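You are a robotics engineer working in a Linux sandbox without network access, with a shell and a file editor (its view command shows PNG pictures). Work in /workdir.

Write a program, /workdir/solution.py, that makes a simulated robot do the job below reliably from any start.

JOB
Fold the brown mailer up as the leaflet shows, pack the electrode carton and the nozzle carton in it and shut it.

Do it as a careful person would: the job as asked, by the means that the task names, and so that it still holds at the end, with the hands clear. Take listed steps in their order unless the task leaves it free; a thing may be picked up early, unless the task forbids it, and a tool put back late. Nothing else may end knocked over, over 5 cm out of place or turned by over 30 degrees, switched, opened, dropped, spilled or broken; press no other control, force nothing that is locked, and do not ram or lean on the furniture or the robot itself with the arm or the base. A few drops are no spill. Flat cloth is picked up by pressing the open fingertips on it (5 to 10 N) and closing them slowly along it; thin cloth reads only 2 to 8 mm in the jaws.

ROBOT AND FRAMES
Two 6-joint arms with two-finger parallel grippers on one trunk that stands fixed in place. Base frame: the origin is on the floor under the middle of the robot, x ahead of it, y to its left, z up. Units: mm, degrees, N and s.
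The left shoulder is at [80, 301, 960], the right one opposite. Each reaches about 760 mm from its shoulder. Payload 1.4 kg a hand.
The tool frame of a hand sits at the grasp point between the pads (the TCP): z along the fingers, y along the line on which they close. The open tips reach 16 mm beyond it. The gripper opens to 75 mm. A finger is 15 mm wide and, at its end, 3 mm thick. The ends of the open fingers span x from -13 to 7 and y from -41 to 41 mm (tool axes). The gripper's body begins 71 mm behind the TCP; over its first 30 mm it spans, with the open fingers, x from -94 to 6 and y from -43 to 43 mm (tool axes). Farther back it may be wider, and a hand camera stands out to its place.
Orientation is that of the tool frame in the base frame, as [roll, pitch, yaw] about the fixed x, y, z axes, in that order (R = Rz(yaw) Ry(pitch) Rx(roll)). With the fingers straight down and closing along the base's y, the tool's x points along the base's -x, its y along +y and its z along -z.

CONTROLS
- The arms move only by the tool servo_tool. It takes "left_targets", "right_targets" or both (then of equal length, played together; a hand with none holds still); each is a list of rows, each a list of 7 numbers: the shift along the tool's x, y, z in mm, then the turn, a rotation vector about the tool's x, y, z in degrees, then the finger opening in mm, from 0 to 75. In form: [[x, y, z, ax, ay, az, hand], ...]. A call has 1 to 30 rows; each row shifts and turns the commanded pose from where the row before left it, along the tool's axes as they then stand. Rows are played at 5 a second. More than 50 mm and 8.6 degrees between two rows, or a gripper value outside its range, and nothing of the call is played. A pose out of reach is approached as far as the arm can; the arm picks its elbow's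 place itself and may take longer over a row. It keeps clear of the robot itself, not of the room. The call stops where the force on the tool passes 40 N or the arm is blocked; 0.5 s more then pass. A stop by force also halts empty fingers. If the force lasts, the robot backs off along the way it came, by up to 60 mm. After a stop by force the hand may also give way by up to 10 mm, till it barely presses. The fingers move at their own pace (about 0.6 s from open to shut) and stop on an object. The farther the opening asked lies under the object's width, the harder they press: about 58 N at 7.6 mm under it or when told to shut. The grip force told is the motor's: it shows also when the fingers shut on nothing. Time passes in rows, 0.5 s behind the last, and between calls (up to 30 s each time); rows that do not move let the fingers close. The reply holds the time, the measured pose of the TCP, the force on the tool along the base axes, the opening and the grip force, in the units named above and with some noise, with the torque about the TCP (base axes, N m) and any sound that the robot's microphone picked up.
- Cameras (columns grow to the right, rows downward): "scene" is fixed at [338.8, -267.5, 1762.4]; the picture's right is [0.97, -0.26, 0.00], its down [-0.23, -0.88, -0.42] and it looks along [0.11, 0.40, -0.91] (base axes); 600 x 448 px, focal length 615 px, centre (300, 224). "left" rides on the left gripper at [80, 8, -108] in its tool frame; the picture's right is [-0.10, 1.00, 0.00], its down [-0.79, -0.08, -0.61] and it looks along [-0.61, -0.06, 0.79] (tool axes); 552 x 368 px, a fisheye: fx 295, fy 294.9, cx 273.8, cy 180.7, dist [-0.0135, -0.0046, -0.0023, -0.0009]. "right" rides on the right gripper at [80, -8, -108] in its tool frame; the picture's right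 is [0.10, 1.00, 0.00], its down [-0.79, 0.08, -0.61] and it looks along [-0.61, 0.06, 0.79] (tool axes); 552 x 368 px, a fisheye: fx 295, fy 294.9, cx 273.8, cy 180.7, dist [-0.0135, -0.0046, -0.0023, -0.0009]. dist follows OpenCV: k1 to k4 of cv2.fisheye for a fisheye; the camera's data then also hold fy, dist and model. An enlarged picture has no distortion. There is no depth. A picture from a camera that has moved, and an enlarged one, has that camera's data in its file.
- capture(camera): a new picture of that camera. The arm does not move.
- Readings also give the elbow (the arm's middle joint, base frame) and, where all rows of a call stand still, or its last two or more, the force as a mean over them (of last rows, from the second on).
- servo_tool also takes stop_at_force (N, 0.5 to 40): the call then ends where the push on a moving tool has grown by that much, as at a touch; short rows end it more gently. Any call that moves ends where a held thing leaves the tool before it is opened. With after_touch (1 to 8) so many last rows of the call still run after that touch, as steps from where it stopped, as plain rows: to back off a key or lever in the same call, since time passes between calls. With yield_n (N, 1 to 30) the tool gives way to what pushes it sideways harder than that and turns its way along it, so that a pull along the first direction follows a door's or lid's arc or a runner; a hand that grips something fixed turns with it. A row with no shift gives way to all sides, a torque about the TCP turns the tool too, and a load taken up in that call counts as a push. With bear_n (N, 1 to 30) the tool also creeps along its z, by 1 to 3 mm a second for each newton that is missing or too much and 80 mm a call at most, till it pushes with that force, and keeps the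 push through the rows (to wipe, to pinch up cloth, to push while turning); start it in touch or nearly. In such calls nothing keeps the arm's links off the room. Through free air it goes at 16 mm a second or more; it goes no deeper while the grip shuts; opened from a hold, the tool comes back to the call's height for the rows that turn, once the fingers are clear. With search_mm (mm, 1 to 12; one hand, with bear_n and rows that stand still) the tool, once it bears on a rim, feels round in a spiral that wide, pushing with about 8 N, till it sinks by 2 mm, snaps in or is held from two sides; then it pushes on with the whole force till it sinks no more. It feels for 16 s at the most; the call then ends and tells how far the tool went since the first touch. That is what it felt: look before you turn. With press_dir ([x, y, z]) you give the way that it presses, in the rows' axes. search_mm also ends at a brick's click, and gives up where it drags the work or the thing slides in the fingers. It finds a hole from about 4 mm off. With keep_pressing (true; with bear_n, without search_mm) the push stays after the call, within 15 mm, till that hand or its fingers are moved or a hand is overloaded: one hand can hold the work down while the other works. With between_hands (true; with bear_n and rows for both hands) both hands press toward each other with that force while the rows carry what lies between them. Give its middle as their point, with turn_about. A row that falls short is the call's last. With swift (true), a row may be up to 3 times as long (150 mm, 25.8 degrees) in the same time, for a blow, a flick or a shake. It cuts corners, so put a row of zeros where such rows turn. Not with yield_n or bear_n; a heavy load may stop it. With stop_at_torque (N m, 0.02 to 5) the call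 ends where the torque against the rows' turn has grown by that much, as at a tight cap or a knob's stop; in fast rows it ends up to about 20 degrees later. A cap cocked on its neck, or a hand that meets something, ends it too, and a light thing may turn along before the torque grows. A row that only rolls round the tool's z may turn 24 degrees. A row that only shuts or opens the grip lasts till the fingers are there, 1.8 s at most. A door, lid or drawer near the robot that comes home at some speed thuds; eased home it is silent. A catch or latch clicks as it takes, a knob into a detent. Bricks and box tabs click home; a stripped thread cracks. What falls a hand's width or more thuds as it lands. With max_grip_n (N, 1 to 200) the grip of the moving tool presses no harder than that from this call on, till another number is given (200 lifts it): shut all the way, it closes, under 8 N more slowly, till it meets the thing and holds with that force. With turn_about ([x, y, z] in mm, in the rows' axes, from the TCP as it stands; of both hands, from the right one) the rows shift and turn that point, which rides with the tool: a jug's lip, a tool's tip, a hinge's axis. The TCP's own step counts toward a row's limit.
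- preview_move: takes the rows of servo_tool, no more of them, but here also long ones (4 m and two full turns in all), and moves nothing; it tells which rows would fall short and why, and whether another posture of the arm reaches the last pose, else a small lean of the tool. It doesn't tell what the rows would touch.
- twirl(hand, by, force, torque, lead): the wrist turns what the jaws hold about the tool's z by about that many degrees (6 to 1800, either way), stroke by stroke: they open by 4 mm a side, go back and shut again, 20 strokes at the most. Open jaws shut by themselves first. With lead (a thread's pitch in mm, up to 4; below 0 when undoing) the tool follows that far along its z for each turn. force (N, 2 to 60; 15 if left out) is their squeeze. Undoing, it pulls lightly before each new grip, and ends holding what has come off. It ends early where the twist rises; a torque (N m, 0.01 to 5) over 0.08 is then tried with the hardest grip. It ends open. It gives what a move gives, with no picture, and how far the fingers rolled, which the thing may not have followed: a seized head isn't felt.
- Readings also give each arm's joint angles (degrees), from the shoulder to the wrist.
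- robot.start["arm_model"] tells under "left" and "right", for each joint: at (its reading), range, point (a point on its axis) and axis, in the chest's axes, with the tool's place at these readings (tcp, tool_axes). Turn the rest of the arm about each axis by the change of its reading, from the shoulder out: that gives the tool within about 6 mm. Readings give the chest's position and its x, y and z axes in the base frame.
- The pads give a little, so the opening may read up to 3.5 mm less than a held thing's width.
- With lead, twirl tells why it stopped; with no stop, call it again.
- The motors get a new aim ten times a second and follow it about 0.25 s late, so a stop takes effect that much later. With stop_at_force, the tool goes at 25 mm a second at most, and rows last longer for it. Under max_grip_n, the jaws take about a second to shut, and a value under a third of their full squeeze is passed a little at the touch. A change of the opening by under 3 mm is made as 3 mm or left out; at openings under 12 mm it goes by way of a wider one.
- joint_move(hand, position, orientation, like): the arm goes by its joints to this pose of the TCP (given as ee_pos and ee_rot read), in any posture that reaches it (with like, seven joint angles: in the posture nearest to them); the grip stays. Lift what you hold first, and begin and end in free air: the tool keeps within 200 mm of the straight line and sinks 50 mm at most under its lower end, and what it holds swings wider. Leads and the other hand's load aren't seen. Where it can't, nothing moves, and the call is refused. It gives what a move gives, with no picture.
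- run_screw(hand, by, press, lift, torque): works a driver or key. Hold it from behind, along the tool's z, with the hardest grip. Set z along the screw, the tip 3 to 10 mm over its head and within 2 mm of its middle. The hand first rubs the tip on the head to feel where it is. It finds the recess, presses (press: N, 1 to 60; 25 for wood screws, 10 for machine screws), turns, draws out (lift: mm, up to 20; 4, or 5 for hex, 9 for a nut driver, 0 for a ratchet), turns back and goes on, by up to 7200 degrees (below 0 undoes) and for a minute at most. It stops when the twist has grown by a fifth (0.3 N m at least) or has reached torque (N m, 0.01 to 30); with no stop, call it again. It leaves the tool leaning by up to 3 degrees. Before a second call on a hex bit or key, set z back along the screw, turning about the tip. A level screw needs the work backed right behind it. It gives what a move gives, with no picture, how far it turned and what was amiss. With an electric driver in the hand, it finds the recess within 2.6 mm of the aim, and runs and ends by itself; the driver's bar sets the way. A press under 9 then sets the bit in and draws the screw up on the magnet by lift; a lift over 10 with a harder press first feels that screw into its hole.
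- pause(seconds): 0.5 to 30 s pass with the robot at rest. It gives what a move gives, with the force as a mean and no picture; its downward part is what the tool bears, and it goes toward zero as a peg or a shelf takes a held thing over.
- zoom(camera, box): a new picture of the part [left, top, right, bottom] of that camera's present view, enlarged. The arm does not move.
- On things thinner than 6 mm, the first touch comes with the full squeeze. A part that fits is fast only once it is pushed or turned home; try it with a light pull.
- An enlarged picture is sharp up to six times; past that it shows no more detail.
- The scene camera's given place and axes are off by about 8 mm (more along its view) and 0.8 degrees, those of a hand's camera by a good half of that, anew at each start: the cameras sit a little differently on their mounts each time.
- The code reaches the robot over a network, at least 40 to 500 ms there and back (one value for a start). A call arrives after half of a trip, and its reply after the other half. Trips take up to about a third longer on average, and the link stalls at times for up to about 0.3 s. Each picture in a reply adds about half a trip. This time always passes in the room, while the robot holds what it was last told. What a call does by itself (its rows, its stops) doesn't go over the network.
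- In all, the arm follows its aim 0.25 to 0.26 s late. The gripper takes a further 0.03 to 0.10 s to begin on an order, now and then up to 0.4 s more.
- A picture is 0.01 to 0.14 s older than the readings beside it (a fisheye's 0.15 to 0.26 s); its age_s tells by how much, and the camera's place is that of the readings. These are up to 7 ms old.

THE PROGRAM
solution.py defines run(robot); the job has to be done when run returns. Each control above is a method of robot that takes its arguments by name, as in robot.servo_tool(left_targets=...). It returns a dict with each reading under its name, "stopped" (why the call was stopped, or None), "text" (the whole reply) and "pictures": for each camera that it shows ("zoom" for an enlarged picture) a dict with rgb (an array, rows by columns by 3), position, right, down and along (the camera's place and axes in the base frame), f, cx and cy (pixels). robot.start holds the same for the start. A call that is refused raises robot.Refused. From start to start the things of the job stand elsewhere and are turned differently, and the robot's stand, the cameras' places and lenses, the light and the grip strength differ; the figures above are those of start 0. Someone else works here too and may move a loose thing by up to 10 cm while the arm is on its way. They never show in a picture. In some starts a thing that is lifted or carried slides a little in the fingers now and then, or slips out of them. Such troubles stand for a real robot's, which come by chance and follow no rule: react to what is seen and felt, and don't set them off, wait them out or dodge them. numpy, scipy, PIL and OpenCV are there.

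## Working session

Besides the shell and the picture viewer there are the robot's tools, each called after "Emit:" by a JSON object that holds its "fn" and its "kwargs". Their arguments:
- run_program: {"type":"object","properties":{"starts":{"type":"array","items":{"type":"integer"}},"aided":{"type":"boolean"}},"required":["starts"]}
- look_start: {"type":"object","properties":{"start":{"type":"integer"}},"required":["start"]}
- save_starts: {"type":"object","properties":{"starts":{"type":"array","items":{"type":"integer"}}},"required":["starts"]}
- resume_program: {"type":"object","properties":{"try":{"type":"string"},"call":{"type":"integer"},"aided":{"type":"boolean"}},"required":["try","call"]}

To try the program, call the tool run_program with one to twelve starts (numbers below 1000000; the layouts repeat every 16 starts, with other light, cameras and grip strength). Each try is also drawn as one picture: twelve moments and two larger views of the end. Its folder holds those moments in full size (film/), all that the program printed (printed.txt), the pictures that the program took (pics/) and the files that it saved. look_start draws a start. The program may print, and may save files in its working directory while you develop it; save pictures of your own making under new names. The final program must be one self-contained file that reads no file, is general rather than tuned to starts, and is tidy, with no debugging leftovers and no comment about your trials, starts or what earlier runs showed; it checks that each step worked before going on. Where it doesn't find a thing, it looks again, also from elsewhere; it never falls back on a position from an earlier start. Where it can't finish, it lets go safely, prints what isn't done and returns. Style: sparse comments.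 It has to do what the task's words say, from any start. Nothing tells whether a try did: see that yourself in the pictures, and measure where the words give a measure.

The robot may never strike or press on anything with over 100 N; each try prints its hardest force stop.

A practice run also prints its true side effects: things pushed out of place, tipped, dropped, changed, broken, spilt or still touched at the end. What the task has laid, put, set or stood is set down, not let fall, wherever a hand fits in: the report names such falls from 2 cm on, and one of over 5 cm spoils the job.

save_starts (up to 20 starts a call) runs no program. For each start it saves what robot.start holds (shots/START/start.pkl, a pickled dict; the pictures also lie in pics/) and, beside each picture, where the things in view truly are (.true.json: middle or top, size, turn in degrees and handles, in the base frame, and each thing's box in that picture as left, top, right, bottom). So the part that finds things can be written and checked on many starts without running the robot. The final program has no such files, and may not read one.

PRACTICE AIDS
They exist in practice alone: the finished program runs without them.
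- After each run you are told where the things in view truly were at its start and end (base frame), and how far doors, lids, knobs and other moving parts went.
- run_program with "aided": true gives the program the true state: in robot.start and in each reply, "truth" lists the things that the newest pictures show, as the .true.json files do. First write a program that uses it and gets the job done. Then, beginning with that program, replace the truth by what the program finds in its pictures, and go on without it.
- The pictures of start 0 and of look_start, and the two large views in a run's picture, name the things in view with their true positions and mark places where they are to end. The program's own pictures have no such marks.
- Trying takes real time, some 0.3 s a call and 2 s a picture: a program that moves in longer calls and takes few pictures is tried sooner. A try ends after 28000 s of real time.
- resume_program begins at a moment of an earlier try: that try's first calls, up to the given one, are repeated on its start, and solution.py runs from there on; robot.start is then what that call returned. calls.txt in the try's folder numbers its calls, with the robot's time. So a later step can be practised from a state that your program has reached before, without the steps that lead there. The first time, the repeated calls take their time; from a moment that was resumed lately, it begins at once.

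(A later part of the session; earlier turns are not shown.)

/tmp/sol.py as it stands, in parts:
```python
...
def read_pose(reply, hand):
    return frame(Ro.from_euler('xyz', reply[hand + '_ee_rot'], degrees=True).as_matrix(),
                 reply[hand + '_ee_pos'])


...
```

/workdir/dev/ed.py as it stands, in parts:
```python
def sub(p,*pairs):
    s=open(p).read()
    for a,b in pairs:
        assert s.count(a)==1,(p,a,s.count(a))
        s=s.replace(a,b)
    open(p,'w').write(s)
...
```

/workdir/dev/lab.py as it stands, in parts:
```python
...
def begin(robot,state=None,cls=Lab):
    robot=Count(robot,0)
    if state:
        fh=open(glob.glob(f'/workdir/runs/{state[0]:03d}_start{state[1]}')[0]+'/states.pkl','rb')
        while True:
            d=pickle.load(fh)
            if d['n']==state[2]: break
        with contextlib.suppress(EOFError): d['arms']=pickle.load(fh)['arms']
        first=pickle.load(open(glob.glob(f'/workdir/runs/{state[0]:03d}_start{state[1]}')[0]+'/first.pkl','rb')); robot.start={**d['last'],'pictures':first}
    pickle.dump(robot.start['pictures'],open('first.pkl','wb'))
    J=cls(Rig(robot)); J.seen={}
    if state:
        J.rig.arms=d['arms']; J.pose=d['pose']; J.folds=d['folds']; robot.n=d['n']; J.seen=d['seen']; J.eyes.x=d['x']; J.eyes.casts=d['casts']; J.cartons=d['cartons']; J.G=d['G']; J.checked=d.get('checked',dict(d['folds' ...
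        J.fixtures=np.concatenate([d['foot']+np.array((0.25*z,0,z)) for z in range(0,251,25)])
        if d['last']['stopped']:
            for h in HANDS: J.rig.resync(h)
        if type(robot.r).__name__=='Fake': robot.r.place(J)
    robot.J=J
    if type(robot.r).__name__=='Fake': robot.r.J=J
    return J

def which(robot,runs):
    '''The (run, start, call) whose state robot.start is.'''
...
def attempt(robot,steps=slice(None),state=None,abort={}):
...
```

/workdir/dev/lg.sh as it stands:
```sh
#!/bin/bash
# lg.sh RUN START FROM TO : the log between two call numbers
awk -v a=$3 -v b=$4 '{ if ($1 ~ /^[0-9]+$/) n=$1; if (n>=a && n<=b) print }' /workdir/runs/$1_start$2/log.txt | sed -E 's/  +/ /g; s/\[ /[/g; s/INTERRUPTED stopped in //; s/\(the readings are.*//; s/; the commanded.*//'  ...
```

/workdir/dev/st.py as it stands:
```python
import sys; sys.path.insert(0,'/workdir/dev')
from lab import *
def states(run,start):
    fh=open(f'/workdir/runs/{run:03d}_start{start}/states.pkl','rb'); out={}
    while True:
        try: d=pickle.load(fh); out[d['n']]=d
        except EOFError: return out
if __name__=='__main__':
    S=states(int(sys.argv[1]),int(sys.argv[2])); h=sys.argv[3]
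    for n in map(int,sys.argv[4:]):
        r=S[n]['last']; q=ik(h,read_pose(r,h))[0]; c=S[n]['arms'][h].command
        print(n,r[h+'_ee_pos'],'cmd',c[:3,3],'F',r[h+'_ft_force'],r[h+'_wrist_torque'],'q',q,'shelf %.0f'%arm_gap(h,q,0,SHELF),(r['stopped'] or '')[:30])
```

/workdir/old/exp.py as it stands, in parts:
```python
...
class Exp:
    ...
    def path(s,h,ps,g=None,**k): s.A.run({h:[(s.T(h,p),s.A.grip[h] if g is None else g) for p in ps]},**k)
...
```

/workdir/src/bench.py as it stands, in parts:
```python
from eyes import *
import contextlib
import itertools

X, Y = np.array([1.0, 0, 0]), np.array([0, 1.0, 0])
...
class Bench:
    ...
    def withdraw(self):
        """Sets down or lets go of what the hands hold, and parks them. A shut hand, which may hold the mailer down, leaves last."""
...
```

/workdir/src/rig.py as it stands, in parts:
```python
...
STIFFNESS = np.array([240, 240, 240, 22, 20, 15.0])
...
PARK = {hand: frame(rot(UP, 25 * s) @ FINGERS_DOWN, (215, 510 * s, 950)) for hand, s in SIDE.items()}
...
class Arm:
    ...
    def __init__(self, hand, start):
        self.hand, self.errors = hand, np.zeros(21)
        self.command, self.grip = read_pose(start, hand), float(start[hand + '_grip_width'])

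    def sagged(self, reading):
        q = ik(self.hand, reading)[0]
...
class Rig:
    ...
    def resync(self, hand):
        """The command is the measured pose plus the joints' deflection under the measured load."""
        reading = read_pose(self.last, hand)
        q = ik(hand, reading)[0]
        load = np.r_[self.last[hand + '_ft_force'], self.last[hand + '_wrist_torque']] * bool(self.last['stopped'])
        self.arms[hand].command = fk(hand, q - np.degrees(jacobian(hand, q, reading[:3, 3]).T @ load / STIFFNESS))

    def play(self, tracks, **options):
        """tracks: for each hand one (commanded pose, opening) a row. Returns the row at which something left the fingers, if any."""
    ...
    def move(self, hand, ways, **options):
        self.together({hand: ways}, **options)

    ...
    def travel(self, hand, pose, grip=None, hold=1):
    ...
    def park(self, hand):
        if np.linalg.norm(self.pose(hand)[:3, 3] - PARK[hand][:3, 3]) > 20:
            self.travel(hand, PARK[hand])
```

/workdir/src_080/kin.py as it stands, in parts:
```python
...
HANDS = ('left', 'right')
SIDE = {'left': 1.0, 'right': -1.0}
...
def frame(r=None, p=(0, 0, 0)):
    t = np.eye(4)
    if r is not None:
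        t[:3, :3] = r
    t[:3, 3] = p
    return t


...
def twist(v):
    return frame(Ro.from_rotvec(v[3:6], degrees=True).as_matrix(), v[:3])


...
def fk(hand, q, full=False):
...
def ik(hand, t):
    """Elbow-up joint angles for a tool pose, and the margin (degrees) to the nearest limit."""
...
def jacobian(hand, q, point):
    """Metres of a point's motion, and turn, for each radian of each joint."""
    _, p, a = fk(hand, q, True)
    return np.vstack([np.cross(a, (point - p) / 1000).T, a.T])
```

Emit:
{"fn": "resume_program", "kwargs": {"try": "runs/086_start87", "call": 240, "aided": true}}

```text
start 87: the program ran to its end; ended at 527 s after 24 calls; force stops 3, the hardest at 40 N; side effects: none; picture: runs/087_start87/film.png
truly, at the start (base frame, mm): brown mailer middle [483.0, 33.0, 741.0], turned -94.0 degrees; electrode carton middle [454.0, 395.0, 748.0], turned -39.0 degrees; brown mailer inside top [487.0, 33.0, 743.0], turned -94.0 degrees; nozzle carton middle [406.0, -315.0, 748.0], turned -103.0 degrees; brown mailer right front ear middle [396.0, -68.0, 741.0], turned to -0.0 degrees (shut 90.0, open 0.0); brown mailer right wall top middle [473.0, -117.0, 741.0], turned to -0.0 degrees (shut 90.0, open 0.0); brown mailer right outer wall middle [475.0, -84.0, 741.0], turned to -0.0 degrees (shut 90.0, open 0.0); brown mailer right inner wall middle [470.0, -149.0, 741.0], turned to -0.0 degrees (shut 90.0, open 0.0); brown mailer front wall middle [403.0, 39.0, 741.0], turned to 0.0 degrees (shut 90.0, open 0.0); brown mailer left front ear middle [411.0, 146.0, 741.0], turned to -0.0 degrees (shut 90.0, open 0.0); brown mailer right back ear middle [555.0, -79.0, 741.0], turned to 0.0 degrees (shut 90.0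, open 0.0); brown mailer left outer wall middle [492.0, 151.0, 741.0], turned to -0.0 degrees (shut 90.0, open 0.0); brown mailer left wall top middle [494.0, 184.0, 741.0], turned to -0.0 degrees (shut 90.0, open 0.0); brown mailer left inner wall middle [496.0, 216.0, 741.0], turned to -0.0 degrees (shut 90.0, open 0.0); brown mailer back wall middle [564.0, 28.0, 741.0], turned to -0.0 degrees (shut 90.0, open 0.0); brown mailer left back ear middle [570.0, 135.0, 741.0], turned to 0.0 degrees (shut 90.0, open 0.0)
truly, at the end (base frame, mm): brown mailer middle [398.0, 3.0, 741.0], turned -90.0 degrees; electrode carton middle [401.0, 390.0, 748.0], turned 1.0 degrees; brown mailer inside top [402.0, 3.0, 743.0], turned -90.0 degrees; nozzle carton middle [407.0, -381.0, 748.0], turned -179.0 degrees; brown mailer right front ear middle [366.0, -85.0, 772.0], turned to 84.0 degrees (shut 90.0, open 0.0); brown mailer right back ear middle [427.0, -85.0, 769.0], turned to 83.5 degrees (shut 90.0, open 0.0); brown mailer left inner wall middle [398.0, 184.0, 751.0], turned to 1.3 degrees (shut 90.0, open 0.0); brown mailer front wall middle [343.0, 2.0, 770.0], turned to 83.1 degrees (shut 90.0, open 0.0); brown mailer right outer wall middle [399.0, -115.0, 742.0], turned to 0.4 degrees (shut 90.0, open 0.0); brown mailer back wall middle [449.0, 3.0, 771.0], turned to 91.3 degrees (shut 90.0, open 0.0); brown mailer left wall top middle [398.0, 153.0, 743.0], turned to 12.9 degrees (shut 90.0, open 0.0); brown mailer right wall top middle [399.0, -148.0, 742.0], turned to -0.0 degrees (shut 90.0, open 0.0); brown mailer right lid wing middle [451.0, -96.0, 851.0], turned to 0.3 degrees (shut 90.0, open 0.0); brown mailer left outer wall middle [398.0, 121.0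, 742.0], turned to 0.8 degrees (shut 90.0, open 0.0); brown mailer lid middle [450.0, 3.0, 850.0], turned to -3.5 degrees (shut 90.0, open 0.0); brown mailer right inner wall middle [399.0, -180.0, 742.0], turned to -0.0 degrees (shut 90.0, open 0.0)
truly, parts that move: brown mailer right front ear turns from 90 (shut) to 0 (open) degrees: -0 at the start, -62 to 147.2 on the way, 84 at the end; brown mailer right wall top turns from 90 (shut) to 0 (open) degrees: -0 at the start, -0 to -0 on the way, -0 at the end; brown mailer right outer wall turns from 90 (shut) to 0 (open) degrees: -0 at the start, -0 to 0.5 on the way, 0.4 at the end; brown mailer right inner wall turns from 90 (shut) to 0 (open) degrees: -0 at the start, -0 to -0 on the way, -0 at the end; brown mailer front wall turns from 90 (shut) to 0 (open) degrees: 0 at the start, 0 to 156.1 on the way, 83.1 at the end; brown mailer left front ear turns from 90 (shut) to 0 (open) degrees: -0 at the start, -62 to 153.6 on the way, 87.9 at the end; brown mailer right back ear turns from 90 (shut) to 0 (open) degrees: 0 at the start, -67 to 146.7 on the way, 83.5 at the end; brown mailer left outer wall turns from 90 (shut) to 0 (open) degrees: -0 at the start, -0.3 to 14.4 on the way, 0.8 at the end
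done 264 527
ABORTS []
241 start6 l [-221  -10    4] [ 0 -1  1] g0.0/40 0,0/0/0 
242 in l [-195   -9    4] [-2  2  0] g0.0/40  Linner=2.1 Ltop=14.6 Louter=1.9
244 in fast l [-195  -11    5] [-1  2 -1] g0.0/40  
246 start6 l [-221  -10    5] [-1  0  0] g0.0/40  Ltop=12.9 Louter=0.9
247 in l [-195  -10    4] [-2  1 -2] g0.0/40  Ltop=14.3
249 in fast l [-195   -9    4] [-3  2 -2] g0.0/40  
251 start5 l [-222   -9    4] [ 1 -1  2] g0.0/40  Ltop=12.9
252 in l [-195   -9    3] [-3  2 -3] g0.0/41  Ltop=14.4
254 in fast l [-194  -11    4] [-2  2 -2] g0.0/40  Louter=1.9
256 start3 l [-222  -10    2] [-1 -1  3] g0.0/40  Ltop=12.9 Louter=0.9
INTERRUPTED stopped in row 3 (left hand): the force on the tool passed its limit at 40 N (the readings are from after the stop); the commanded pose is now the measured one []
INTERRUPTED stopped in row 3 (left hand): the force on the tool passed its limit at 40 N (the readings are from after the stop); the commanded pose is now the measured one []
257 STOP l [-213   -9    6] [-2  0 -1] g0.0/0 0,1/1/0 
259 start3 l [-227   -6    3] [-2 -2  6] g0.0/0  
INTERRUPTED stopped in row 3 (left hand): the force on the tool passed its limit at 40 N (the readings are from after the stop); the commanded pose is now the measured one []
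INTERRUPTED stopped in row 3 (left hand): the force on the tool passed its limit at 40 N (the readings are from after the stop); the commanded pose is now the measured one []
260 STOP l [-219   -6    4] [ 0 -1  1] g0.0/0 -1,1/1/0 
262 start1 l [-222   -8    3] [-3  0  3] g0.0/0  
INTERRUPTED stopped in row 3 (left hand): the force on the tool passed its limit at 40 N (the readings are from after the stop); the commanded pose is now the measured one []
INTERRUPTED stopped in row 3 (left hand): the force on the tool passed its limit at 40 N (the readings are from after the stop); the commanded pose is now the measured one []
263 STOP l [-214   -8    4] [ 0 -1  0] g0.0/0
```

Emit:
{"fn": "resume_program", "kwargs": {"try": "runs/086_start85", "call": 166, "aided": true}}

```text
start 85: the program ran to its end; ended at 359 s after 12 calls; force stops 0; side effects: sp box is still touched; sp box front is still touched; picture: runs/088_start85/film.png
truly, at the start (base frame, mm): brown mailer middle [306.0, 29.0, 741.0], turned -108.0 degrees; electrode carton middle [262.0, 405.0, 748.0], turned -146.0 degrees; brown mailer inside top [309.0, 28.0, 743.0], turned -108.0 degrees; nozzle carton middle [319.0, -223.0, 748.0], turned -38.0 degrees; brown mailer left inner wall middle [361.0, 203.0, 741.0], turned to -0.0 degrees (shut 90.0, open 0.0); brown mailer right outer wall middle [270.0, -84.0, 741.0], turned to -0.0 degrees (shut 90.0, open 0.0); brown mailer left wall top middle [351.0, 173.0, 741.0], turned to -0.0 degrees (shut 90.0, open 0.0); brown mailer right front ear middle [197.0, -50.0, 741.0], turned to -0.0 degrees (shut 90.0, open 0.0); brown mailer right wall top middle [260.0, -115.0, 741.0], turned to -0.0 degrees (shut 90.0, open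 0.0); brown mailer left outer wall middle [341.0, 141.0, 741.0], turned to -0.0 degrees (shut 90.0, open 0.0); brown mailer front wall middle [229.0, 53.0, 741.0], turned to 0.0 degrees (shut 90.0, open 0.0); brown mailer left front ear middle [262.0, 155.0, 741.0], turned to -0.0 degrees (shut 90.0, open 0.0); brown mailer right back ear middle [349.0, -97.0, 741.0], turned to 0.0 degrees (shut 90.0, open 0.0); brown mailer right inner wall middle [251.0, -145.0, 741.0], turned to -0.0 degrees (shut 90.0, open 0.0); brown mailer back wall middle [383.0, 4.0, 741.0], turned to -0.0 degrees (shut 90.0, open 0.0); brown mailer left back ear middle [414.0, 107.0, 741.0], turned to 0.0 degrees (shut 90.0, open 0.0)
truly, at the end (base frame, mm): brown mailer middle [324.0, -47.0, 741.0], turned -5.0 degrees; electrode carton middle [418.0, 376.0, 748.0], turned 179.0 degrees; brown mailer inside top [325.0, -43.0, 743.0], turned -5.0 degrees; nozzle carton middle [402.0, -393.0, 748.0], turned -1.0 degrees; brown mailer front wall middle [322.0, -71.0, 752.0], turned to 158.7 degrees (shut 90.0, open 0.0); brown mailer back wall middle [329.0, 7.0, 771.0], turned to 84.0 degrees (shut 90.0, open 0.0); brown mailer right front ear middle [414.0, -88.0, 771.0], turned to -70.1 degrees (shut 90.0, open 0.0); brown mailer right back ear middle [433.0, 11.0, 768.0], turned to -35.7 degrees (shut 90.0, open 0.0); brown mailer lid middle [330.0, 17.0, 850.0], turned to -1.6 degrees (shut 90.0, open 0.0); brown mailer right outer wall middle [442.0, -57.0, 741.0], turned to 0.0 degrees (shut 90.0, open 0.0); brown mailer left front ear middle [229.0, -72.0, 771.0], turned to -70.1 degrees (shut 90.0, open 0.0); brown mailer left back ear middle [227.0, 29.0, 768.0], turned to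 -35.7 degrees (shut 90.0, open 0.0); brown mailer right lid wing middle [428.0, 8.0, 850.0], turned to 0.3 degrees (shut 90.0, open 0.0); brown mailer left outer wall middle [207.0, -37.0, 741.0], turned to 0.0 degrees (shut 90.0, open 0.0); brown mailer right wall top middle [475.0, -60.0, 742.0], turned to 0.8 degrees (shut 90.0, open 0.0); brown mailer left lid wing middle [232.0, 26.0, 850.0], turned to 0.2 degrees (shut 90.0, open 0.0)
truly, parts that move: brown mailer left inner wall turns from 90 (shut) to 0 (open) degrees: -0 at the start, -0 to -0 on the way, 0 at the end; brown mailer right outer wall turns from 90 (shut) to 0 (open) degrees: -0 at the start, -0.1 to 0.1 on the way, 0 at the end; brown mailer left wall top turns from 90 (shut) to 0 (open) degrees: -0 at the start, -0 to 0.6 on the way, 0.1 at the end; brown mailer right front ear turns from 90 (shut) to 0 (open) degrees: -0 at the start, -70.1 to 0.2 on the way, -70.1 at the end; brown mailer right wall top turns from 90 (shut) to 0 (open) degrees: -0 at the start, -0 to 1 on the way, 0.8 at the end; brown mailer left outer wall turns from 90 (shut) to 0 (open) degrees: -0 at the start, -0.1 to 0.1 on the way, 0 at the end; brown mailer front wall turns from 90 (shut) to 0 (open) degrees: 0 at the start, 0 to 158.7 on the way, 158.7 at the end; brown mailer left front ear turns from 90 (shut) to 0 (open) degrees: -0 at the start, -70.1 to 0.2 on the way, -70.1 at the end
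done 178 358
ABORTS []
167 w r [ 18 -29  39] [-1 -4  3] g0.0/38  front=122.7
167 w l [15 17  3] [-1  1 21] g0.0/35  
168 w130 r [ 18 -24  36] [ 1 -4  4] g0.0/39  front=130.0
168 w l [15 17  3] [ 0  1 22] g0.0/35  
169 w134 r [ 18 -21  34] [-2 -5  5] g0.0/39  front=134.5
169 w l [15 17  3] [-1  2 22] g0.0/35  
170 w138 r [ 18 -20  32] [-2 -5  6] g0.0/39  front=137.4 Rfe=-4.5 Lfe=-4.5
170 w l [15 17  3] [-1  2 22] g0.0/35  
171 w142 r [ 17 -17  30] [-1 -9  6] g0.0/39  front=140.5 Rfe=-10.9 Lfe=-10.9
171 w l [15 17  3] [-2  1 22] g0.0/34  
172 w146 r [ 17 -16  28] [ -2 -12   8] g0.0/39  front=143.6 Rfe=-18.4 Lfe=-18.4
172 w l [15 17  3] [ 0  2 22] g0.0/35  
173 w150 r [ 17 -15  27] [  1 -11  10] g0.0/39  front=146.0 Rfe=-25.2 Lfe=-25.2
173 w l [15 17  3] [-1  2 21] g0.0/35  
174 w154 r [ 17 -13  24] [  1 -14  10] g0.0/39  front=148.8 Rfe=-33.4 Lfe=-33.4
174 w l [15 18  3] [ 0  2 22] g0.0/35  
175 w158 r [ 17 -12  22] [  1 -11  11] g0.0/39  front=152.3 Rfe=-47.5 Lfe=-47.5
175 w l [15 18  3] [-1  3 22] g0.0/35  
176 w162 r [ 17 -10  18] [ 0 -9 10] g0.0/39  front=158.6 Rfe=-68.9 Lfe=-68.9
176 w l [15 18  3] [ 0  3 21] g0.0/34
```

Emit:
{"fn": "resume_program", "kwargs": {"try": "runs/086_start94", "call": 254, "aided": true}}

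```text
start 94: the program ran to its end; ended at 612 s after 38 calls; force stops 1, the hardest at 40 N; side effects: sp box is still touched; sp box left side is still touched; picture: runs/089_start94/film.png
truly, at the start (base frame, mm): brown mailer middle [374.0, 60.0, 741.0], turned -86.0 degrees; electrode carton middle [340.0, 415.0, 748.0], turned 61.0 degrees; brown mailer inside top [378.0, 61.0, 743.0], turned -86.0 degrees; nozzle carton middle [440.0, -198.0, 748.0], turned 62.0 degrees; brown mailer left front ear middle [286.0, 161.0, 741.0], turned to -0.0 degrees (shut 90.0, open 0.0); brown mailer left outer wall middle [365.0, 178.0, 741.0], turned to -0.0 degrees (shut 90.0, open 0.0); brown mailer left wall top middle [362.0, 211.0, 741.0], turned to -0.0 degrees (shut 90.0, open 0.0); brown mailer left inner wall middle [360.0, 243.0, 741.0], turned to -0.0 degrees (shut 90.0, open 0.0); brown mailer front wall middle [293.0, 54.0, 741.0], turned to 0.0 degrees (shut 90.0, open 0.0); brown mailer left back ear middle [445.0, 174.0, 741.0], turned to 0.0 degrees (shut 90.0, open 0.0); brown mailer back wall middle [455.0, 67.0, 741.0], turned to -0.0 degrees (shut 90.0, open 0.0); brown mailer right front ear middle [303.0, -53.0, 741.0], turned to -0.0 degrees (shut 90.0, open 0.0); brown mailer left lid wing middle [526.0, 171.0, 741.0], turned to 0.0 degrees (shut 90.0, open 0.0); brown mailer right outer wall middle [383.0, -57.0, 741.0], turned to -0.0 degrees (shut 90.0, open 0.0); brown mailer right inner wall middle [388.0, -122.0, 741.0], turned to -0.0 degrees (shut 90.0, open 0.0); brown mailer lid middle [534.0, 73.0, 741.0], turned to -0.0 degrees (shut 90.0, open 0.0)
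truly, at the end (base frame, mm): brown mailer middle [398.0, -9.0, 741.0], turned -90.0 degrees; electrode carton middle [408.0, 380.0, 748.0], turned -1.0 degrees; brown mailer inside top [402.0, -9.0, 743.0], turned -90.0 degrees; nozzle carton middle [396.0, -395.0, 748.0], turned -1.0 degrees; brown mailer left outer wall middle [399.0, 80.0, 771.0], turned to 89.6 degrees (shut 90.0, open 0.0); brown mailer left inner wall middle [399.0, 73.0, 773.0], turned to 103.3 degrees (shut 90.0, open 0.0); brown mailer left front ear middle [367.0, 77.0, 772.0], turned to 89.4 degrees (shut 90.0, open 0.0); brown mailer left wall top middle [399.0, 76.0, 801.0], turned to 75.8 degrees (shut 90.0, open 0.0); brown mailer left back ear middle [430.0, 76.0, 771.0], turned to 89.4 degrees (shut 90.0, open 0.0); brown mailer right front ear middle [365.0, -95.0, 772.0], turned to 85.7 degrees (shut 90.0, open 0.0); brown mailer right back ear middle [428.0, -95.0, 771.0], turned to 86.1 degrees (shut 90.0, open 0.0); brown mailer front wall middle [343.0, -8.0, 770.0], turned to 83.4 degrees (shut 90.0, open 0.0); brown mailer right outer wall middle [397.0, -127.0, 742.0], turned to 0.1 degrees (shut 90.0, open 0.0); brown mailer back wall middle [452.0, -9.0, 771.0], turned to 86.1 degrees (shut 90.0, open 0.0); brown mailer right wall top middle [397.0, -160.0, 742.0], turned to -0.1 degrees (shut 90.0, open 0.0); brown mailer left lid wing middle [459.0, 89.0, 850.0], turned to 0.0 degrees (shut 90.0, open 0.0)
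truly, parts that move: brown mailer left front ear turns from 90 (shut) to 0 (open) degrees: -0 at the start, -45 to 148.7 on the way, 89.4 at the end; brown mailer left outer wall turns from 90 (shut) to 0 (open) degrees: -0 at the start, -0.1 to 90.4 on the way, 89.6 at the end; brown mailer left wall top turns from 90 (shut) to 0 (open) degrees: -0 at the start, -0.1 to 89.7 on the way, 75.8 at the end; brown mailer left inner wall turns from 90 (shut) to 0 (open) degrees: -0 at the start, -0.1 to 111.4 on the way, 103.3 at the end; brown mailer front wall turns from 90 (shut) to 0 (open) degrees: 0 at the start, 0 to 151.1 on the way, 83.4 at the end; brown mailer left back ear turns from 90 (shut) to 0 (open) degrees: 0 at the start, -63.3 to 159.1 on the way, 89.4 at the end; brown mailer back wall turns from 90 (shut) to 0 (open) degrees: -0 at the start, -0.1 to 156.4 on the way, 86.1 at the end; brown mailer right front ear turns from 90 (shut) to 0 (open) degrees: -0 at the start, -45 to 150.5 on the way, 85.7 at the end
done 292 612
ABORTS []
INTERRUPTED stopped in row 4 (left hand): the held thing left the tool; the commanded pose is now the measured one []
INTERRUPTED stopped in row 4 (left hand): the held thing left the tool; the commanded pose is now the measured one []
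256 12 l [-83  -1  15] [-4 -1  2] g11.7/3  Linner=107.3 Ltop=69.7 Lbe=89.5 back=86.4
257 g7.5 m200 l [-84   0  16] [-1  2  2] g9.0/19  Linner=111.0
259 g6.5 m200 l [-83  -2  15] [-2  0  1] g9.0/22  
261 g5.5 m200 l [-83  -3  15] [-2  1  2] g8.6/39  
263 g6.5 m22 l [-83  -3  15] [-1  1  0] g8.6/32 1,-1/0/0 Linner=109.5
265 g5 m22 l [-83  -3  15] [-2  0  1] g8.6/25  Linner=110.4
267 g5 m18 l [-83  -3  15] [-1  0  1] g9.0/14  
269 g0 m18 l [-83  -4  14] [-1 -1  1] g9.0/20  
271 g0 m3 l [-83  -3  15] [-1 -1  0] g9.0/6 2,-1/0/0 Linner=111.4 Ltop=68.6
273 g5 m7 l [-83  -4  15] [-2 -1  0] g8.6/33 2,0/0/0 Linner=108.2 Ltop=72.0
275 g7.5 m200 l [-82  -4  15] [0 1 1] g9.0/10  Linner=107.3 Ltop=72.9
277 g6.5 m200 l [-83  -4  14] [-1 -1  0] g8.6/39  
279 g5.5 m200 l [-82  -3  15] [-1 -1  2] g8.6/40  Ltop=73.9
281 g6.5 m22 l [-82  -4  15] [0 1 1] g8.6/34  Linner=105.9
283 g5 m22 l [-82  -4  15] [0 1 0] g8.6/32  
285 g5 m18 l [-82  -4  15] [0 2 2] g8.6/28  Ltop=75.1
287 g0 m18 l [-82  -5  14] [0 1 2] g8.6/30  Linner=104.7
289 g0 m3 l [-81  -4  14] [-2 -1  1] g8.6/30 3,0/0/0 Ltop=76.2
291 g5 m7 l [-81  -4  14] [-2 -1  1] g8.6/30
```

```bash
cd /workdir; dev/lg.sh 086 94 254 268 | grep -v 'held thing'; echo; dev/lg.sh 086 90 392 409 | grep -v 'held thing'; echo; cat dev/locks.py | head -30; python3 dev/locks.py 086
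```

```text
254 deep l [-75 0 15] [-2 -1 0] g28.1/1 Linner=69.8 Ltop=89.7 back=86.7
257 touch l [-86 -8 12] [-2 -2 1] g8.6/36 -1,-1/0/0 Linner=109.5 Ltop=70.6 Lbe=89.6
258 pinch l [-86 -8 12] [-2 -2 1] g8.6/36 
259 press l [-88 -10 8] [-1 -4 24] g8.6/36 
260 press l [-89 -11 6] [-1 -3 28] g8.6/37 
261 press l [-91 -13 4] [0 -3 28] g8.6/37 
262 again l [-85 -9 30] [1 3 -3] g11.7/1 Linner=107.3 Ltop=69.1
263 touch l [-86 -9 30] [0 1 0] g8.6/39 Linner=111.0
264 pinch l [-86 -9 30] [0 0 0] g8.6/39 
265 press l [-89 -12 25] [0 -2 24] g8.6/39 
266 press l [-89 -13 22] [-2 -3 27] g8.6/40 
267 press l [-90 -14 20] [-1 -4 29] g8.6/40 
268 press l [-90 -15 20] [-3 -6 34] g8.6/40 -1,0/0/0 
row 3 (left hand): the force on the tool passed its limit at 43 N 
Looking again: a hand has met something in its way.

392 in l [-204 -11 4] [-1 0 -1] g0.0/38 0,-2/0/0 
394 rolled l [-71 -10 33] [-2 -2 3] g37.6/0 Linner=66.3 Ltop=70.4 Louter=90.3 Lfe=89.8 Lbe=89.8 back=81.1
395 deep l [-79 -8 13] [0 -1 1] g28.1/1 Linner=92.1
397 touch l [-87 -8 14] [2 2 0] g8.7/27 Linner=110.9 Ltop=69.2
398 pinch l [-87 -8 14] [2 2 0] g8.7/27 
399 press l [-90 -13 8] [0 -3 26] g8.7/27 Linner=109.8 Ltop=70.3
400 press l [-91 -14 6] [0 -2 27] g8.7/27 Ltop=71.3
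401 press l [-91 -14 4] [0 -3 28] g8.7/27 Linner=108.0
402 again l [-87 -9 30] [2 -1 -2] g11.9/0 0,-1/0/0 Linner=113.5 Ltop=62.9
403 touch l [-87 -9 30] [3 2 0] g9.2/6 Linner=115.5 Ltop=64.3
404 pinch l [-87 -10 30] [2 3 0] g8.5/32 -1,-1/0/0 
405 press l [-90 -14 25] [0 -3 24] g8.5/31 
406 press l [-91 -14 22] [2 -3 27] g8.5/32 
407 press l [-92 -15 21] [0 -4 28] g8.5/32 
408 press l [-92 -15 20] [1 -4 32] g8.5/31 
row 5 (left hand): the force on the tool passed its limit at 40 N 
Looking again: a hand has met something in its way.

import sys; sys.path.insert(0,'/workdir/dev')
from st import *
import re
for d in sorted(glob.glob('/workdir/runs/*_start*')):
    run,st=map(int,re.findall(r'(\d+)_start(\d+)',d)[0])
    if run<int(sys.argv[1]) or not os.path.exists(d+'/states.pkl') or not os.path.exists(d+'/log.txt'): continue
    L=[l.split() for l in open(d+'/log.txt') if re.match(r'\d+ (rolled|deep|pinch|press|again|open) ',l)]
    if not L: continue
    S=states(run,st); out=None
    for l in L:
        s=S.get(int(l[0]))
        if not s: continue
        A=angles(s['last']['truth']); h='left' if l[2]=='l' else 'right'; g=lambda k:A.get(k,-1)
        if l[1]=='rolled': out=['%d %d %s f%.0f b%.0f %.0f/%.0f'%(run,st,l[2],g('front'),g('back'),g(h+' top'),g(h+' inner'))]
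        elif out is None: continue
        elif l[1]=='deep': out.append('d%.0f/%.0f'%(g(h+' top'),g(h+' inner')))
        elif l[1]=='open': print(*out); out=None
        else: out.append({'pinch':'P%d:'%s['last'][h+'_grasp_force'],'press':'','again':'A'}[l[1]]+'%.0f'%g(h+' top')+'!'*('click' in str(s['last'].get('heard'))))
86 81 l f84 b87 62/75 d70/90 P25:70 72 73 76 80!
86 81 r f89 b89 99/29 d99/58 P19:71 81!
86 82 l f84 b90 90/46 d92/69 P26:71 76 81!
86 82 r f89 b90 90/41 d98/60 P35:70 73 74 79 A81! P22:82
86 85 l f82 b90 84/39 d87/68 P25:70 71 72 75 81!
86 85 r f89 b90 99/36 d99/59 P32:69 71 72 73 A80! P31:80
86 86 l f83 b88 88/46 d91/68 P32:70 70 70 71 A69 P19:69 76 83!
86 86 r f89 b89 99/28 d99/59 P19:70 81!
86 87 l f84 b89 90/42 d92/67 P21:69 81!
86 87 r f89 b89 100/30 d99/59 P21:69 81!
86 88 l f83 b89 88/48 d81/82 P21:69 80!
86 88 r f89 b89 99/29 d99/58 P35:70 72 72 74 75 A79 P21:80
86 89 l f83 b90 87/46 d89/72 P31:69 70 71 72 73 A76 P19:76 83!
86 89 r f89 b89 99/31 d99/60 P34:70 72 72 73 74 A78 P32:79 80!
86 90 l f91 b80 52/89 d56/104 P19:61 63 64 66 A58 P19:62 63 64 65 66 67 68 70 A59 P34:62 61 62 62 62
86 91 l f84 b90 90/41 d92/67 P20:69 81!
86 91 r f89 b88 99/32 d99/58 P21:70 81!
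86 93 l f83 b88 90/42 d91/67 P21:69 81!
86 93 r f89 b89 99/32 d91/68 P38:70 71 72 A78 P22:79 82!
86 94 l f83 b87 59/76 d68/92 P34:69 69 69 70 70 A70 P21:70 73 80!
86 94 r f89 b89 99/34 d99/60 P21:70 78 80!
```

```bash
cd /workdir; dev/lg.sh 086 90 196 395 | grep -E 'back=|front=|==|LOOK|square' | cut -c1-140; echo;  dev/lg.sh 086 85 179 200 | cut -c1-140; for s in 81 82 86 87 88 89 91 93 94 85 90; do grep -B30 '== 8 ' runs/086_start$s/log.txt | grep -oE ' (back|front)=[0-9.]+' | tail -4 | tr -d '\n'; echo; done
```

```text
207 LOOK regain 3 sup 0.82/767 err 0.7,-0.0/-0.2 front=78 Lbe=-30 t 431
213 hold l [7 26 0] [-2 2 23] g0.0/38 back=79.4 front=77.9 Rfe=-5.6 Lfe=-5.6
217 top r [19 -14 22] [0 -15 15] g0.0/39 front=148.4 Rfe=-31.5 Lfe=-31.5
219 off r [22 -66 45] [2 1 -2] g0.0/37 -1,1/1/0 front=92.5 Rfe=-33.6 Lfe=-33.6
224 LOOK front_wall 2 sup 0.88/297 err -0.6,-0.5/-0.3 back=79 Rbe=-30(-10) Lbe=-30(-10) Rfe=-34(-5) Lfe=-34 t 482
== 7 turning the mailer 224
230 pinch l [-69 -40 36] [1 -1 0] g2.7/30 -1,6/0/0 front=98.5
235 set l [-77 -49 36] [1 1 -1] g29.8/0 -1,8/0/0 front=92.5
240 LOOK recentre 2 sup 0.87/718 err -0.2,0.6/-0.3 Lfe=-34 Lbe=-30(-9) Rfe=-34 t 525
== 8 the right back ear 240
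243 hold l [-55 -21 -3] [-2 -3 29] g0.0/35 0,-1/0/0 front=91.5
252 LOOK ear 2 sup 0.86/378 err 0.3,1.3/-0.1 Rbe=87(-3) Lfe=-34(-6) Rfe=-34 Lbe=-30(-9) t 552
== 9 the right front ear 252
258 top r [61 -26 9] [1 1 0] g0.0/38 0,1/1/0 Rfe=144.0 front=86.1
264 LOOK ear 2 sup 0.88/471 err -0.4,1.0/-0.0 Rfe=83 Lfe=-34 Lbe=-30(-10) t 581
== 10 the left back ear 264
271 top l [-66 26 14] [-1 -1 1] g0.0/35 0,0/0/0 Lbe=131.5 back=84.9
275 LOOK ear 2 sup 0.93/356 err -0.2,0.9/-0.1 Lbe=75 Lfe=-33(-2) t 610
== 11 the left front ear 275
278 top l [-69 -37 13] [-1 1 1] g0.0/34 0,-1/0/0 Lfe=146.0 front=81.5
282 LOOK ear 2 sup 0.90/319 err -0.1,0.4/-0.2 Lfe=84 Lbe=75(+8) t 627
== 12 the left side wall 282
284 square l [-68 54 41] [-1 4 -1] g0.0/35 0,0/0/0 back=92.7 lid=-6.7
285 squared l [-69 66 42] [1 -4 1] g0.0/34 back=90.6 lid=-3.8
293 LOOK raise_edge 2 sup 0.80/303 err -1.1,2.5/-0.3 Linner=-1(+2) Ltop=-1(+2) Louter=1(-5) t 655
300 LOOK raise_edge 2 sup 0.81/309 err -1.0,2.1/-0.1 Linner=-0 Ltop=-0 Louter=0(-3) t 670
307 LOOK raise_edge 2 sup 0.79/307 err -1.0,1.9/-0.3 Linner=-1 Ltop=-0 Louter=0 t 684
314 LOOK raise_edge 2 sup 0.81/307 err -1.1,2.0/-0.2 Linner=-0 Ltop=-0 Louter=0(-3) t 698
321 LOOK raise_edge 2 sup 0.82/321 err -0.8,2.0/-0.5 Linner=-0 Ltop=-0 Louter=0(-3) t 713
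328 LOOK raise_edge 2 sup 0.82/322 err -1.1,2.1/-0.3 Linner=-1 Ltop=-1 Louter=1(-3) t 727
335 LOOK raise_edge 2 sup 0.80/312 err -1.2,2.3/-0.4 Linner=-0 Ltop=-0 Louter=0(-4) t 741
347 LOOK regain 3 sup 0.80/849 err -0.4,0.8/0.0 Lfe=84(+10) t 771
361 LOOK raise_edge 2 sup 0.81/302 err -0.6,2.2/-0.1 Linner=-1(-5) Ltop=-1(+9) Louter=1(-4) t 807
368 LOOK raise_edge 2 sup 0.84/307 err -0.4,2.4/-0.1 Linner=-1(-4) Ltop=-1(+9) Louter=1(-5) Lfe=84(+6) t 821
375 LOOK raise_edge 2 sup 0.87/325 err -0.7,2.7/-0.2 Linner=0(-4) Ltop=-0(+8) Louter=1(-5) t 836
379 up l [-186 -37 68] [-3 0 -1] g60.4/1 Linner=13.3 Ltop=14.3 back=87.8 Louter=20.8
382 LOOK raise_edge 2 sup 0.86/323 err -0.8,2.6/-0.2 Linner=0(-3) Ltop=-0(+9) Louter=4(-6) t 850
386 up l [-183 -36 67] [-2 -1 -1] g60.2/1 Linner=10.3 Ltop=11.3 back=86.5 Louter=26.2
389 LOOK raise_edge 2 sup 0.86/325 err -0.7,2.1/-0.2 Linner=1(-4) Ltop=1(+9) Louter=8(-5) t 865
394 rolled l [-71 -10 33] [-2 -2 3] g37.6/0 Linner=66.3 Ltop=70.4 Louter=90.3 Lfe=89.8 Lbe=89.8 back=81.1

179 LOOK regain 3 sup 0.86/773 err -0.5,-0.8/-0.0 front=80 Rfe=-8(+8) Lfe=-8(+8) t 382
185 hold l [12 12 5] [0 -1 8] g0.0/39 front=79.8 Rfe=-7.9 Lfe=-7.9
186 hold l [11 13 3] [0 1 21] g0.0/39 
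edge at 59.8
188 in r [21 -99 2] [1 -1 -2] g0.0/39 
189 top r [21 -11 22] [0 -15 15] g0.0/39 0,3/0/0 front=149.8 Rfe=-37.1 Lfe=-37.1
189 top l [11 14 3] [-1 2 21] g0.0/39 
191 off r [21 -65 44] [0 0 -2] g0.0/39 0,4/0/0 front=92.5 Rfe=-33.4 Lfe=-33.4
196 LOOK front_wall 2 sup 0.87/311 err -1.0,-0.9/-0.0 Rfe=-33(-7) Lfe=-33(-2) t 432
== 7 turning the mailer 196
carry [-25. -48.9 38.9] 36.024150519648515
 front=90 front=99.4 front=98.4 front=89.7
 front=91 front=98.2 back=83.6 front=91.0
 front=90 front=99.7 back=82.9 front=90.1
 front=91 front=98.3 back=83.5 front=91.3
 front=89 front=99.0 back=82.8 front=88.8
 front=99.2 front=98.2 back=83.7 front=89.3
 front=99.5 front=97.2 back=81.8 front=91.2
 front=99.7 back=82.1 front=98.1 front=91.5
 front=100.1 back=83.8 front=97.2 front=89.9
 front=92.5 front=99.7 front=93.5 front=92.6
 front=92.5 back=79 front=98.5 front=92.5
```

```bash
cd /workdir; dev/lg.sh 086 90 264 305 | cut -c1-150; dev/lg.sh 086 90 376 392 | cut -c1-150; dev/lg.sh 086 87 225 238 | cut -c1-150
```

```text
264 LOOK ear 2 sup 0.88/471 err -0.4,1.0/-0.0 Rfe=83 Lfe=-34 Lbe=-30(-10) t 581
== 10 the left back ear 264
266 hold r [47 -6 -4] [5 -5 32] g0.0/38 0,-1/0/0 
267 hold r [45 -2 3] [4 -5 26] g0.0/38 
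268 hold r [44 -2 3] [3 -4 21] g0.0/38 
271 top l [-66 26 14] [-1 -1 1] g0.0/35 0,0/0/0 Lbe=131.5 back=84.9
272 off l [-115 13 13] [1 0 -1] g0.0/34 Lbe=75.1
275 LOOK ear 2 sup 0.93/356 err -0.2,0.9/-0.1 Lbe=75 Lfe=-33(-2) t 610
== 11 the left front ear 275
278 top l [-69 -37 13] [-1 1 1] g0.0/34 0,-1/0/0 Lfe=146.0 front=81.5
279 off l [-115 -28 14] [0 -2 0] g0.0/35 Lfe=83.7
282 LOOK ear 2 sup 0.90/319 err -0.1,0.4/-0.2 Lfe=84 Lbe=75(+8) t 627
== 12 the left side wall 282
284 square l [-68 54 41] [-1 4 -1] g0.0/35 0,0/0/0 back=92.7 lid=-6.7
285 squared l [-69 66 42] [1 -4 1] g0.0/34 back=90.6 lid=-3.8
edge at 0.0
288 down l [-231 -40 2] [-1 0 0] g60.0/0 
289 edge l [-209 -42 1] [-7 0 6] g60.5/2 0,0/1/0 
290 up l [-179 -32 70] [0 1 -1] g60.0/0 
291 off l [-227 -34 40] [0 3 -1] g60.0/0 
293 LOOK raise_edge 2 sup 0.80/303 err -1.1,2.5/-0.3 Linner=-1(+2) Ltop=-1(+2) Louter=1(-5) t 655
edge at -5.1
295 down l [-229 -39 1] [0 1 2] g60.0/0 1,-2/0/0 
296 edge l [-208 -41 1] [-6 -2 8] g60.4/2 
297 up l [-178 -32 70] [-1 0 -1] g60.0/0 
298 off l [-227 -33 40] [0 -2 0] g60.0/0 
300 LOOK raise_edge 2 sup 0.81/309 err -1.0,2.1/-0.1 Linner=-0 Ltop=-0 Louter=0(-3) t 670
edge at -3.6
302 down l [-230 -38 1] [1 0 4] g60.0/0 
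303 edge l [-208 -41 1] [-5 1 8] g60.5/1 
304 up l [-178 -33 70] [0 0 -2] g60.0/0 
305 off l [-227 -33 39] [1 2 0] g60.0/0 
377 down l [-228 -35 1] [0 -2 4] g59.8/0 1,-2/0/0 
378 edge l [-207 -38 1] [-7 1 6] g60.5/2 
379 up l [-186 -37 68] [-3 0 -1] g60.4/1 Linner=13.3 Ltop=14.3 back=87.8 Louter=20.8
380 off l [-224 -32 38] [0 3 -1] g60.0/0 Linner=0.0 Ltop=-0.2 Louter=4.0
382 LOOK raise_edge 2 sup 0.86/323 err -0.8,2.6/-0.2 Linner=0(-3) Ltop=-0(+9) Louter=4(-6) t 850
edge at 2.5
384 down l [-227 -36 1] [-1 -2 4] g59.8/0 Louter=2.7
385 edge l [-207 -38 1] [-7 2 7] g60.5/2 Louter=3.8
386 up l [-183 -36 67] [-2 -1 -1] g60.2/1 Linner=10.3 Ltop=11.3 back=86.5 Louter=26.2
387 off l [-226 -31 38] [1 2 -1] g60.0/0 Linner=0.7 Ltop=0.6 Louter=8.2
389 LOOK raise_edge 2 sup 0.86/325 err -0.7,2.1/-0.2 Linner=1(-4) Ltop=1(+9) Louter=8(-5) t 865
edge at 14.4
392 in l [-204 -11 4] [-1 0 -1] g0.0/38 0,-2/0/0 
227 LOOK ear 2 sup 0.79/325 err -0.0,0.2/-0.6 Lfe=88 t 464
== 12 the left side wall 227
229 square l [-59 56 42] [-1 6 -1] g0.0/44 back=92.7 lid=-5.5
230 squared l [-58 69 45] [0 -4 1] g0.0/44 back=91.5 lid=-3.8
edge at 0.0
233 down l [-217 -27 1] [0 0 18] g59.8/0 -1,0/1/0 
234 edge l [-207 -26 3] [-10 2 5] g60.7/4 -1,0/0/0 
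235 up l [-178 -27 65] [-2 0 0] g60.1/0 -1,0/1/0 Linner=14.2 Ltop=31.3 Louter=14.4
236 off l [-218 -30 34] [0 1 -1] g59.9/0 Linner=0.8 Ltop=12.2 Louter=-0.0
238 LOOK raise_edge 2 sup 0.83/345 err -0.1,0.1/-0.6 Linner=1(+5) Ltop=12(-6) Louter=-0 t 487
edge at 13.8
row 5 (left hand): the force on the tool passed its limit at 40 N 
Looking again: a hand has met something in its way.
```

```bash
cd /workdir; cat > dev/fric.py <<'E'
import sys; sys.path.insert(0,'/workdir/dev')
from st import *
import re
np.set_printoptions(precision=2)
for d in sorted(glob.glob(f'/workdir/runs/{sys.argv[1]}_start*')):
    run,st=map(int,re.findall(r'(\d+)_start(\d+)',d)[0]); S=states(run,st); N=sorted(S); txt=[]
    for h in HANDS:
        E,D=[],[]; prev=None
        for n in N[:-1]:
            r=S[n]['last']; q=ik(h,read_pose(r,h))[0]
            if prev is not None and abs(q-prev).max()>1 and not r['stopped'] and np.linalg.norm(r[h+'_ft_force'])<3.5:
                c=ik(h,S[n+1]['arms'][h].command)[0]; E.append(c-q); D.append(q-prev)
            prev=q
        E,D=np.array(E),np.array(D); out=[];bias=[];sd=[]
        for j in range(6):
            p,m=E[D[:,j]>2,j],E[D[:,j]<-2,j]; out.append((np.median(p)-np.median(m))/2); bias.append((np.median(p)+np.median(m))/2); sd.append(np.median(abs(np.r_[p-np.median(p),m-np.median(m)])))
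        txt.append(f'{h[0]} {np.array(out)} b{np.array(bias)} mad{np.array(sd)}')
    print(st,*txt,sep='\n  ')
E
python3 dev/fric.py 086 | sed -E 's/ +/ /g'
```

```text
81
 l [0.01 0.1 0.15 0.15 0.18 0.13] b[ 0.05 0.02 -0.14 0.11 -0.04 0.08] mad[0.12 0.18 0.38 0.44 0.22 0.23]
 r [0.05 0.05 0. 0.1 0.19 0.14] b[ 0.01 0.12 0.15 -0.37 0. 0.08] mad[0.12 0.17 0.37 0.44 0.26 0.16]
82
 l [ 0.06 0.14 -0. 0.01 0.13 0.18] b[-0.01 -0.06 0.03 0.01 -0.01 0.18] mad[0.16 0.24 0.35 0.6 0.27 0.25]
 r [0.06 0.16 0.12 0.06 0.16 0.05] b[-0.03 0.12 0.06 -0.05 0. -0.1 ] mad[0.17 0.26 0.22 0.37 0.22 0.28]
85
 l [-0.03 0.14 0.06 -0. 0.16 0.06] b[-0.03 0.96 0.01 -0.36 0.2 0.03] mad[0.14 0.72 0.35 0.35 0.23 0.34]
 r [-0.04 0.63 0.31 -0.01 0.42 0.14] b[-0.21 1.35 -0.64 0.12 -0.67 -0.51] mad[0.22 0.93 0.59 0.35 0.82 0.41]
86
 l [0.01 0.18 0. 0.08 0.15 0.16] b[-0.02 0.06 -0.07 0.05 0.08 -0.07] mad[0.09 0.18 0.31 0.53 0.35 0.17]
 r [ 0.01 0.11 -0.05 0.14 0.16 0.11] b[-0.09 0.19 0.14 -0.28 0.03 0. ] mad[0.1 0.19 0.23 0.27 0.15 0.13]
87
 l [ 0.01 0.08 -0.01 0.17 0.11 0.13] b[-0.14 0.05 -0.18 0.01 0.01 -0.02] mad[0.13 0.23 0.31 0.32 0.18 0.23]
 r [0.03 0.08 0.07 0.21 0.19 0.03] b[ 0.02 0.26 -0.12 -0.08 0.17 0.06] mad[0.12 0.22 0.29 0.28 0.21 0.18]
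88
 l [-0.02 0.08 0.08 0.16 0.21 0.1 ] b[ 0.04 0.08 -0.39 0.34 0.08 -0.03] mad[0.1 0.17 0.25 0.29 0.21 0.21]
 r [-0.06 0.1 0.03 0.14 0.23 0.09] b[-0.07 0.28 -0.22 0.29 0.05 -0.03] mad[0.09 0.2 0.15 0.23 0.23 0.15]
89
 l [0.04 0.04 0.1 0.09 0.14 0.09] b[ 0.13 0.18 -0.37 0.34 -0.07 0.12] mad[0.17 0.14 0.24 0.32 0.16 0.24]
 r [0.02 0.1 0.2 0.29 0.13 0.12] b[-0.02 0.16 0.03 -0.09 -0.01 -0.09] mad[0.16 0.2 0.29 0.52 0.24 0.23]
90
 l [0.1 0.22 0.03 0.59 0.08 0.22] b[ 0.19 0.01 0.55 -2.44 -0.23 0.52] mad[0.44 0.38 0.78 1.13 0.32 0.79]
 r [0.02 0.16 0.14 0.17 0.1 0.18] b[-0.06 0.12 -0.03 0.05 -0.12 -0.09] mad[0.13 0.31 0.5 0.6 0.21 0.23]
91
 l [0.01 0.1 0.02 0.04 0.2 0.08] b[ 0.03 0.16 -0.03 0.01 0.08 0.03] mad[0.11 0.16 0.23 0.25 0.13 0.17]
 r [-0.02 0.1 0.04 0.16 0.24 0.12] b[ 0.04 0.37 -0.23 0.04 -0.15 0.16] mad[0.15 0.25 0.18 0.37 0.14 0.19]
93
 l [-0.01 0.12 -0.01 0.1 0.11 0.17] b[ 0. 0.17 -0.02 0.04 -0.09 0.08] mad[0.08 0.2 0.31 0.41 0.27 0.2 ]
 r [0. 0.11 0.06 0.2 0.18 0.1 ] b[-0.05 0.12 0.03 -0.11 -0.03 0.07] mad[0.1 0.18 0.31 0.27 0.18 0.25]
94
 l [ 0.04 0.11 -0. 0.01 0.04 0.16] b[-0.03 0.08 0.09 0.18 0.36 -0.13] mad[0.19 0.31 0.33 0.49 0.35 0.31]
 r [ 0.07 0.07 -0. 0.17 0.06 0.15] b[ 0.01 0.07 0.01 -0.1 0.11 -0.05] mad[0.13 0.22 0.23 0.34 0.21 0.26]
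95
 l [-0.06 0.21 0.37 0.01 0.12 0.05] b[-0. -0.04 -0.62 0.4 -0.1 0.32] mad[0.11 0.18 0.44 0.19 0.1 0.32]
 r [0.05 0.07 0.06 0.25 0.14 0.12] b[ 0.06 -0. -0.01 0.1 0.06 0.13] mad[0.16 0.18 0.3 0.16 0.06 0.11]
```

```bash
cd /workdir; sed -n 1,40p src/kin.py | grep -n -E 'import|def read_pose' -A3 | head -30; grep -n -A6 'def read_pose' src/*.py; python3 - <<'E'
import sys; sys.path.insert(0,'dev')
from ed import *
sub('src/rig.py',
("""        self.command, self.grip = read_pose(start, hand), float(start[hand + '_grip_width'])
""","""        self.command, self.grip = read_pose(start, hand), float(start[hand + '_grip_width'])
        self.unsure = False
"""),
("""        self.arms[hand].command = fk(hand, q - np.degrees(jacobian(hand, q, reading[:3, 3]).T @ load / STIFFNESS))
""","""        self.arms[hand].command = fk(hand, q - np.degrees(jacobian(hand, q, reading[:3, 3]).T @ load / STIFFNESS))
        self.arms[hand].unsure = True
"""),
("""            self.travel(hand, PARK[hand])""","""            self.travel(hand, PARK[hand])
        arm = self.arms[hand]
        if arm.unsure:
            # Rows are relative, so a command that was only estimated after a stop is made known again by an absolute move.
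            with contextlib.suppress(self.robot.Refused):
                self.last = self.robot.joint_move(hand=hand, position=arm.command[:3, 3].tolist(), like=self.last[hand + '_joint angles'],
                                                  orientation=Rotation.from_matrix(arm.command[:3, :3]).as_euler('xyz', degrees=True).tolist())
                arm.unsure = False"""),
("import re\n","import contextlib\nimport re\n"))
sub('src/bench.py',("import contextlib\n",""))
sub('dev/lab.py',("J.rig.arms=d['arms'];","J.rig.arms=d['arms']; [a.__dict__.setdefault('unsure',False) for a in d['arms'].values()];"))
E
cat > solution.py <<'E'
import sys; sys.path.insert(0,'/workdir/dev')
from lab import *
def bias(J,tag):
    np.set_printoptions(precision=2)
    for h in HANDS:
        r=read_pose(J.rig.last,h); c=J.rig.arms[h].command
        print(J.rig.robot.n,tag,h,ik(h,c)[0]-ik(h,r)[0],(c-r)[:3,3],J.rig.last['t'])
def t(J):
    rig=J.rig
    J.withdraw(); bias(J,'parked')
    def tour():
        for h in HANDS: rig.travel(h,frame(None,(120,-100*SIDE[h],-100))@PARK[h])
        bias(J,'out'); J.park(); bias(J,'home')
    tour()
    for h in HANDS: rig.arms[h].command=frame(None,(4,-5,8))@rig.arms[h].command@twist(np.r_[0,0,0,2,0,1])
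    tour()
    for h in HANDS: rig.arms[h].unsure=True
    J.park(); print(rig.last['text'][-500:]); bias(J,'anchored')
    tour(); tour()
def run(robot):
    st=which(robot,[(86,87,240),(86,85,166),(86,94,254)])
    attempt(robot,t,st)
E
```

```text
1:import numpy as np
2:from scipy.spatial.transform import Rotation as Ro
3-
4-HANDS = ('left', 'right')
5-SIDE = {'left': 1.0, 'right': -1.0}
src/kin.py:115:def read_pose(reply, hand):
src/kin.py-116-    return frame(Ro.from_euler('xyz', reply[hand + '_ee_rot'], degrees=True).as_matrix(),
src/kin.py-117-                 reply[hand + '_ee_pos'])
src/kin.py-118-
src/kin.py-119-
src/kin.py-120-def between(a, b, f):
src/kin.py-121-    turn = Ro.from_matrix(a[:3, :3].T @ b[:3, :3]).as_rotvec()
```

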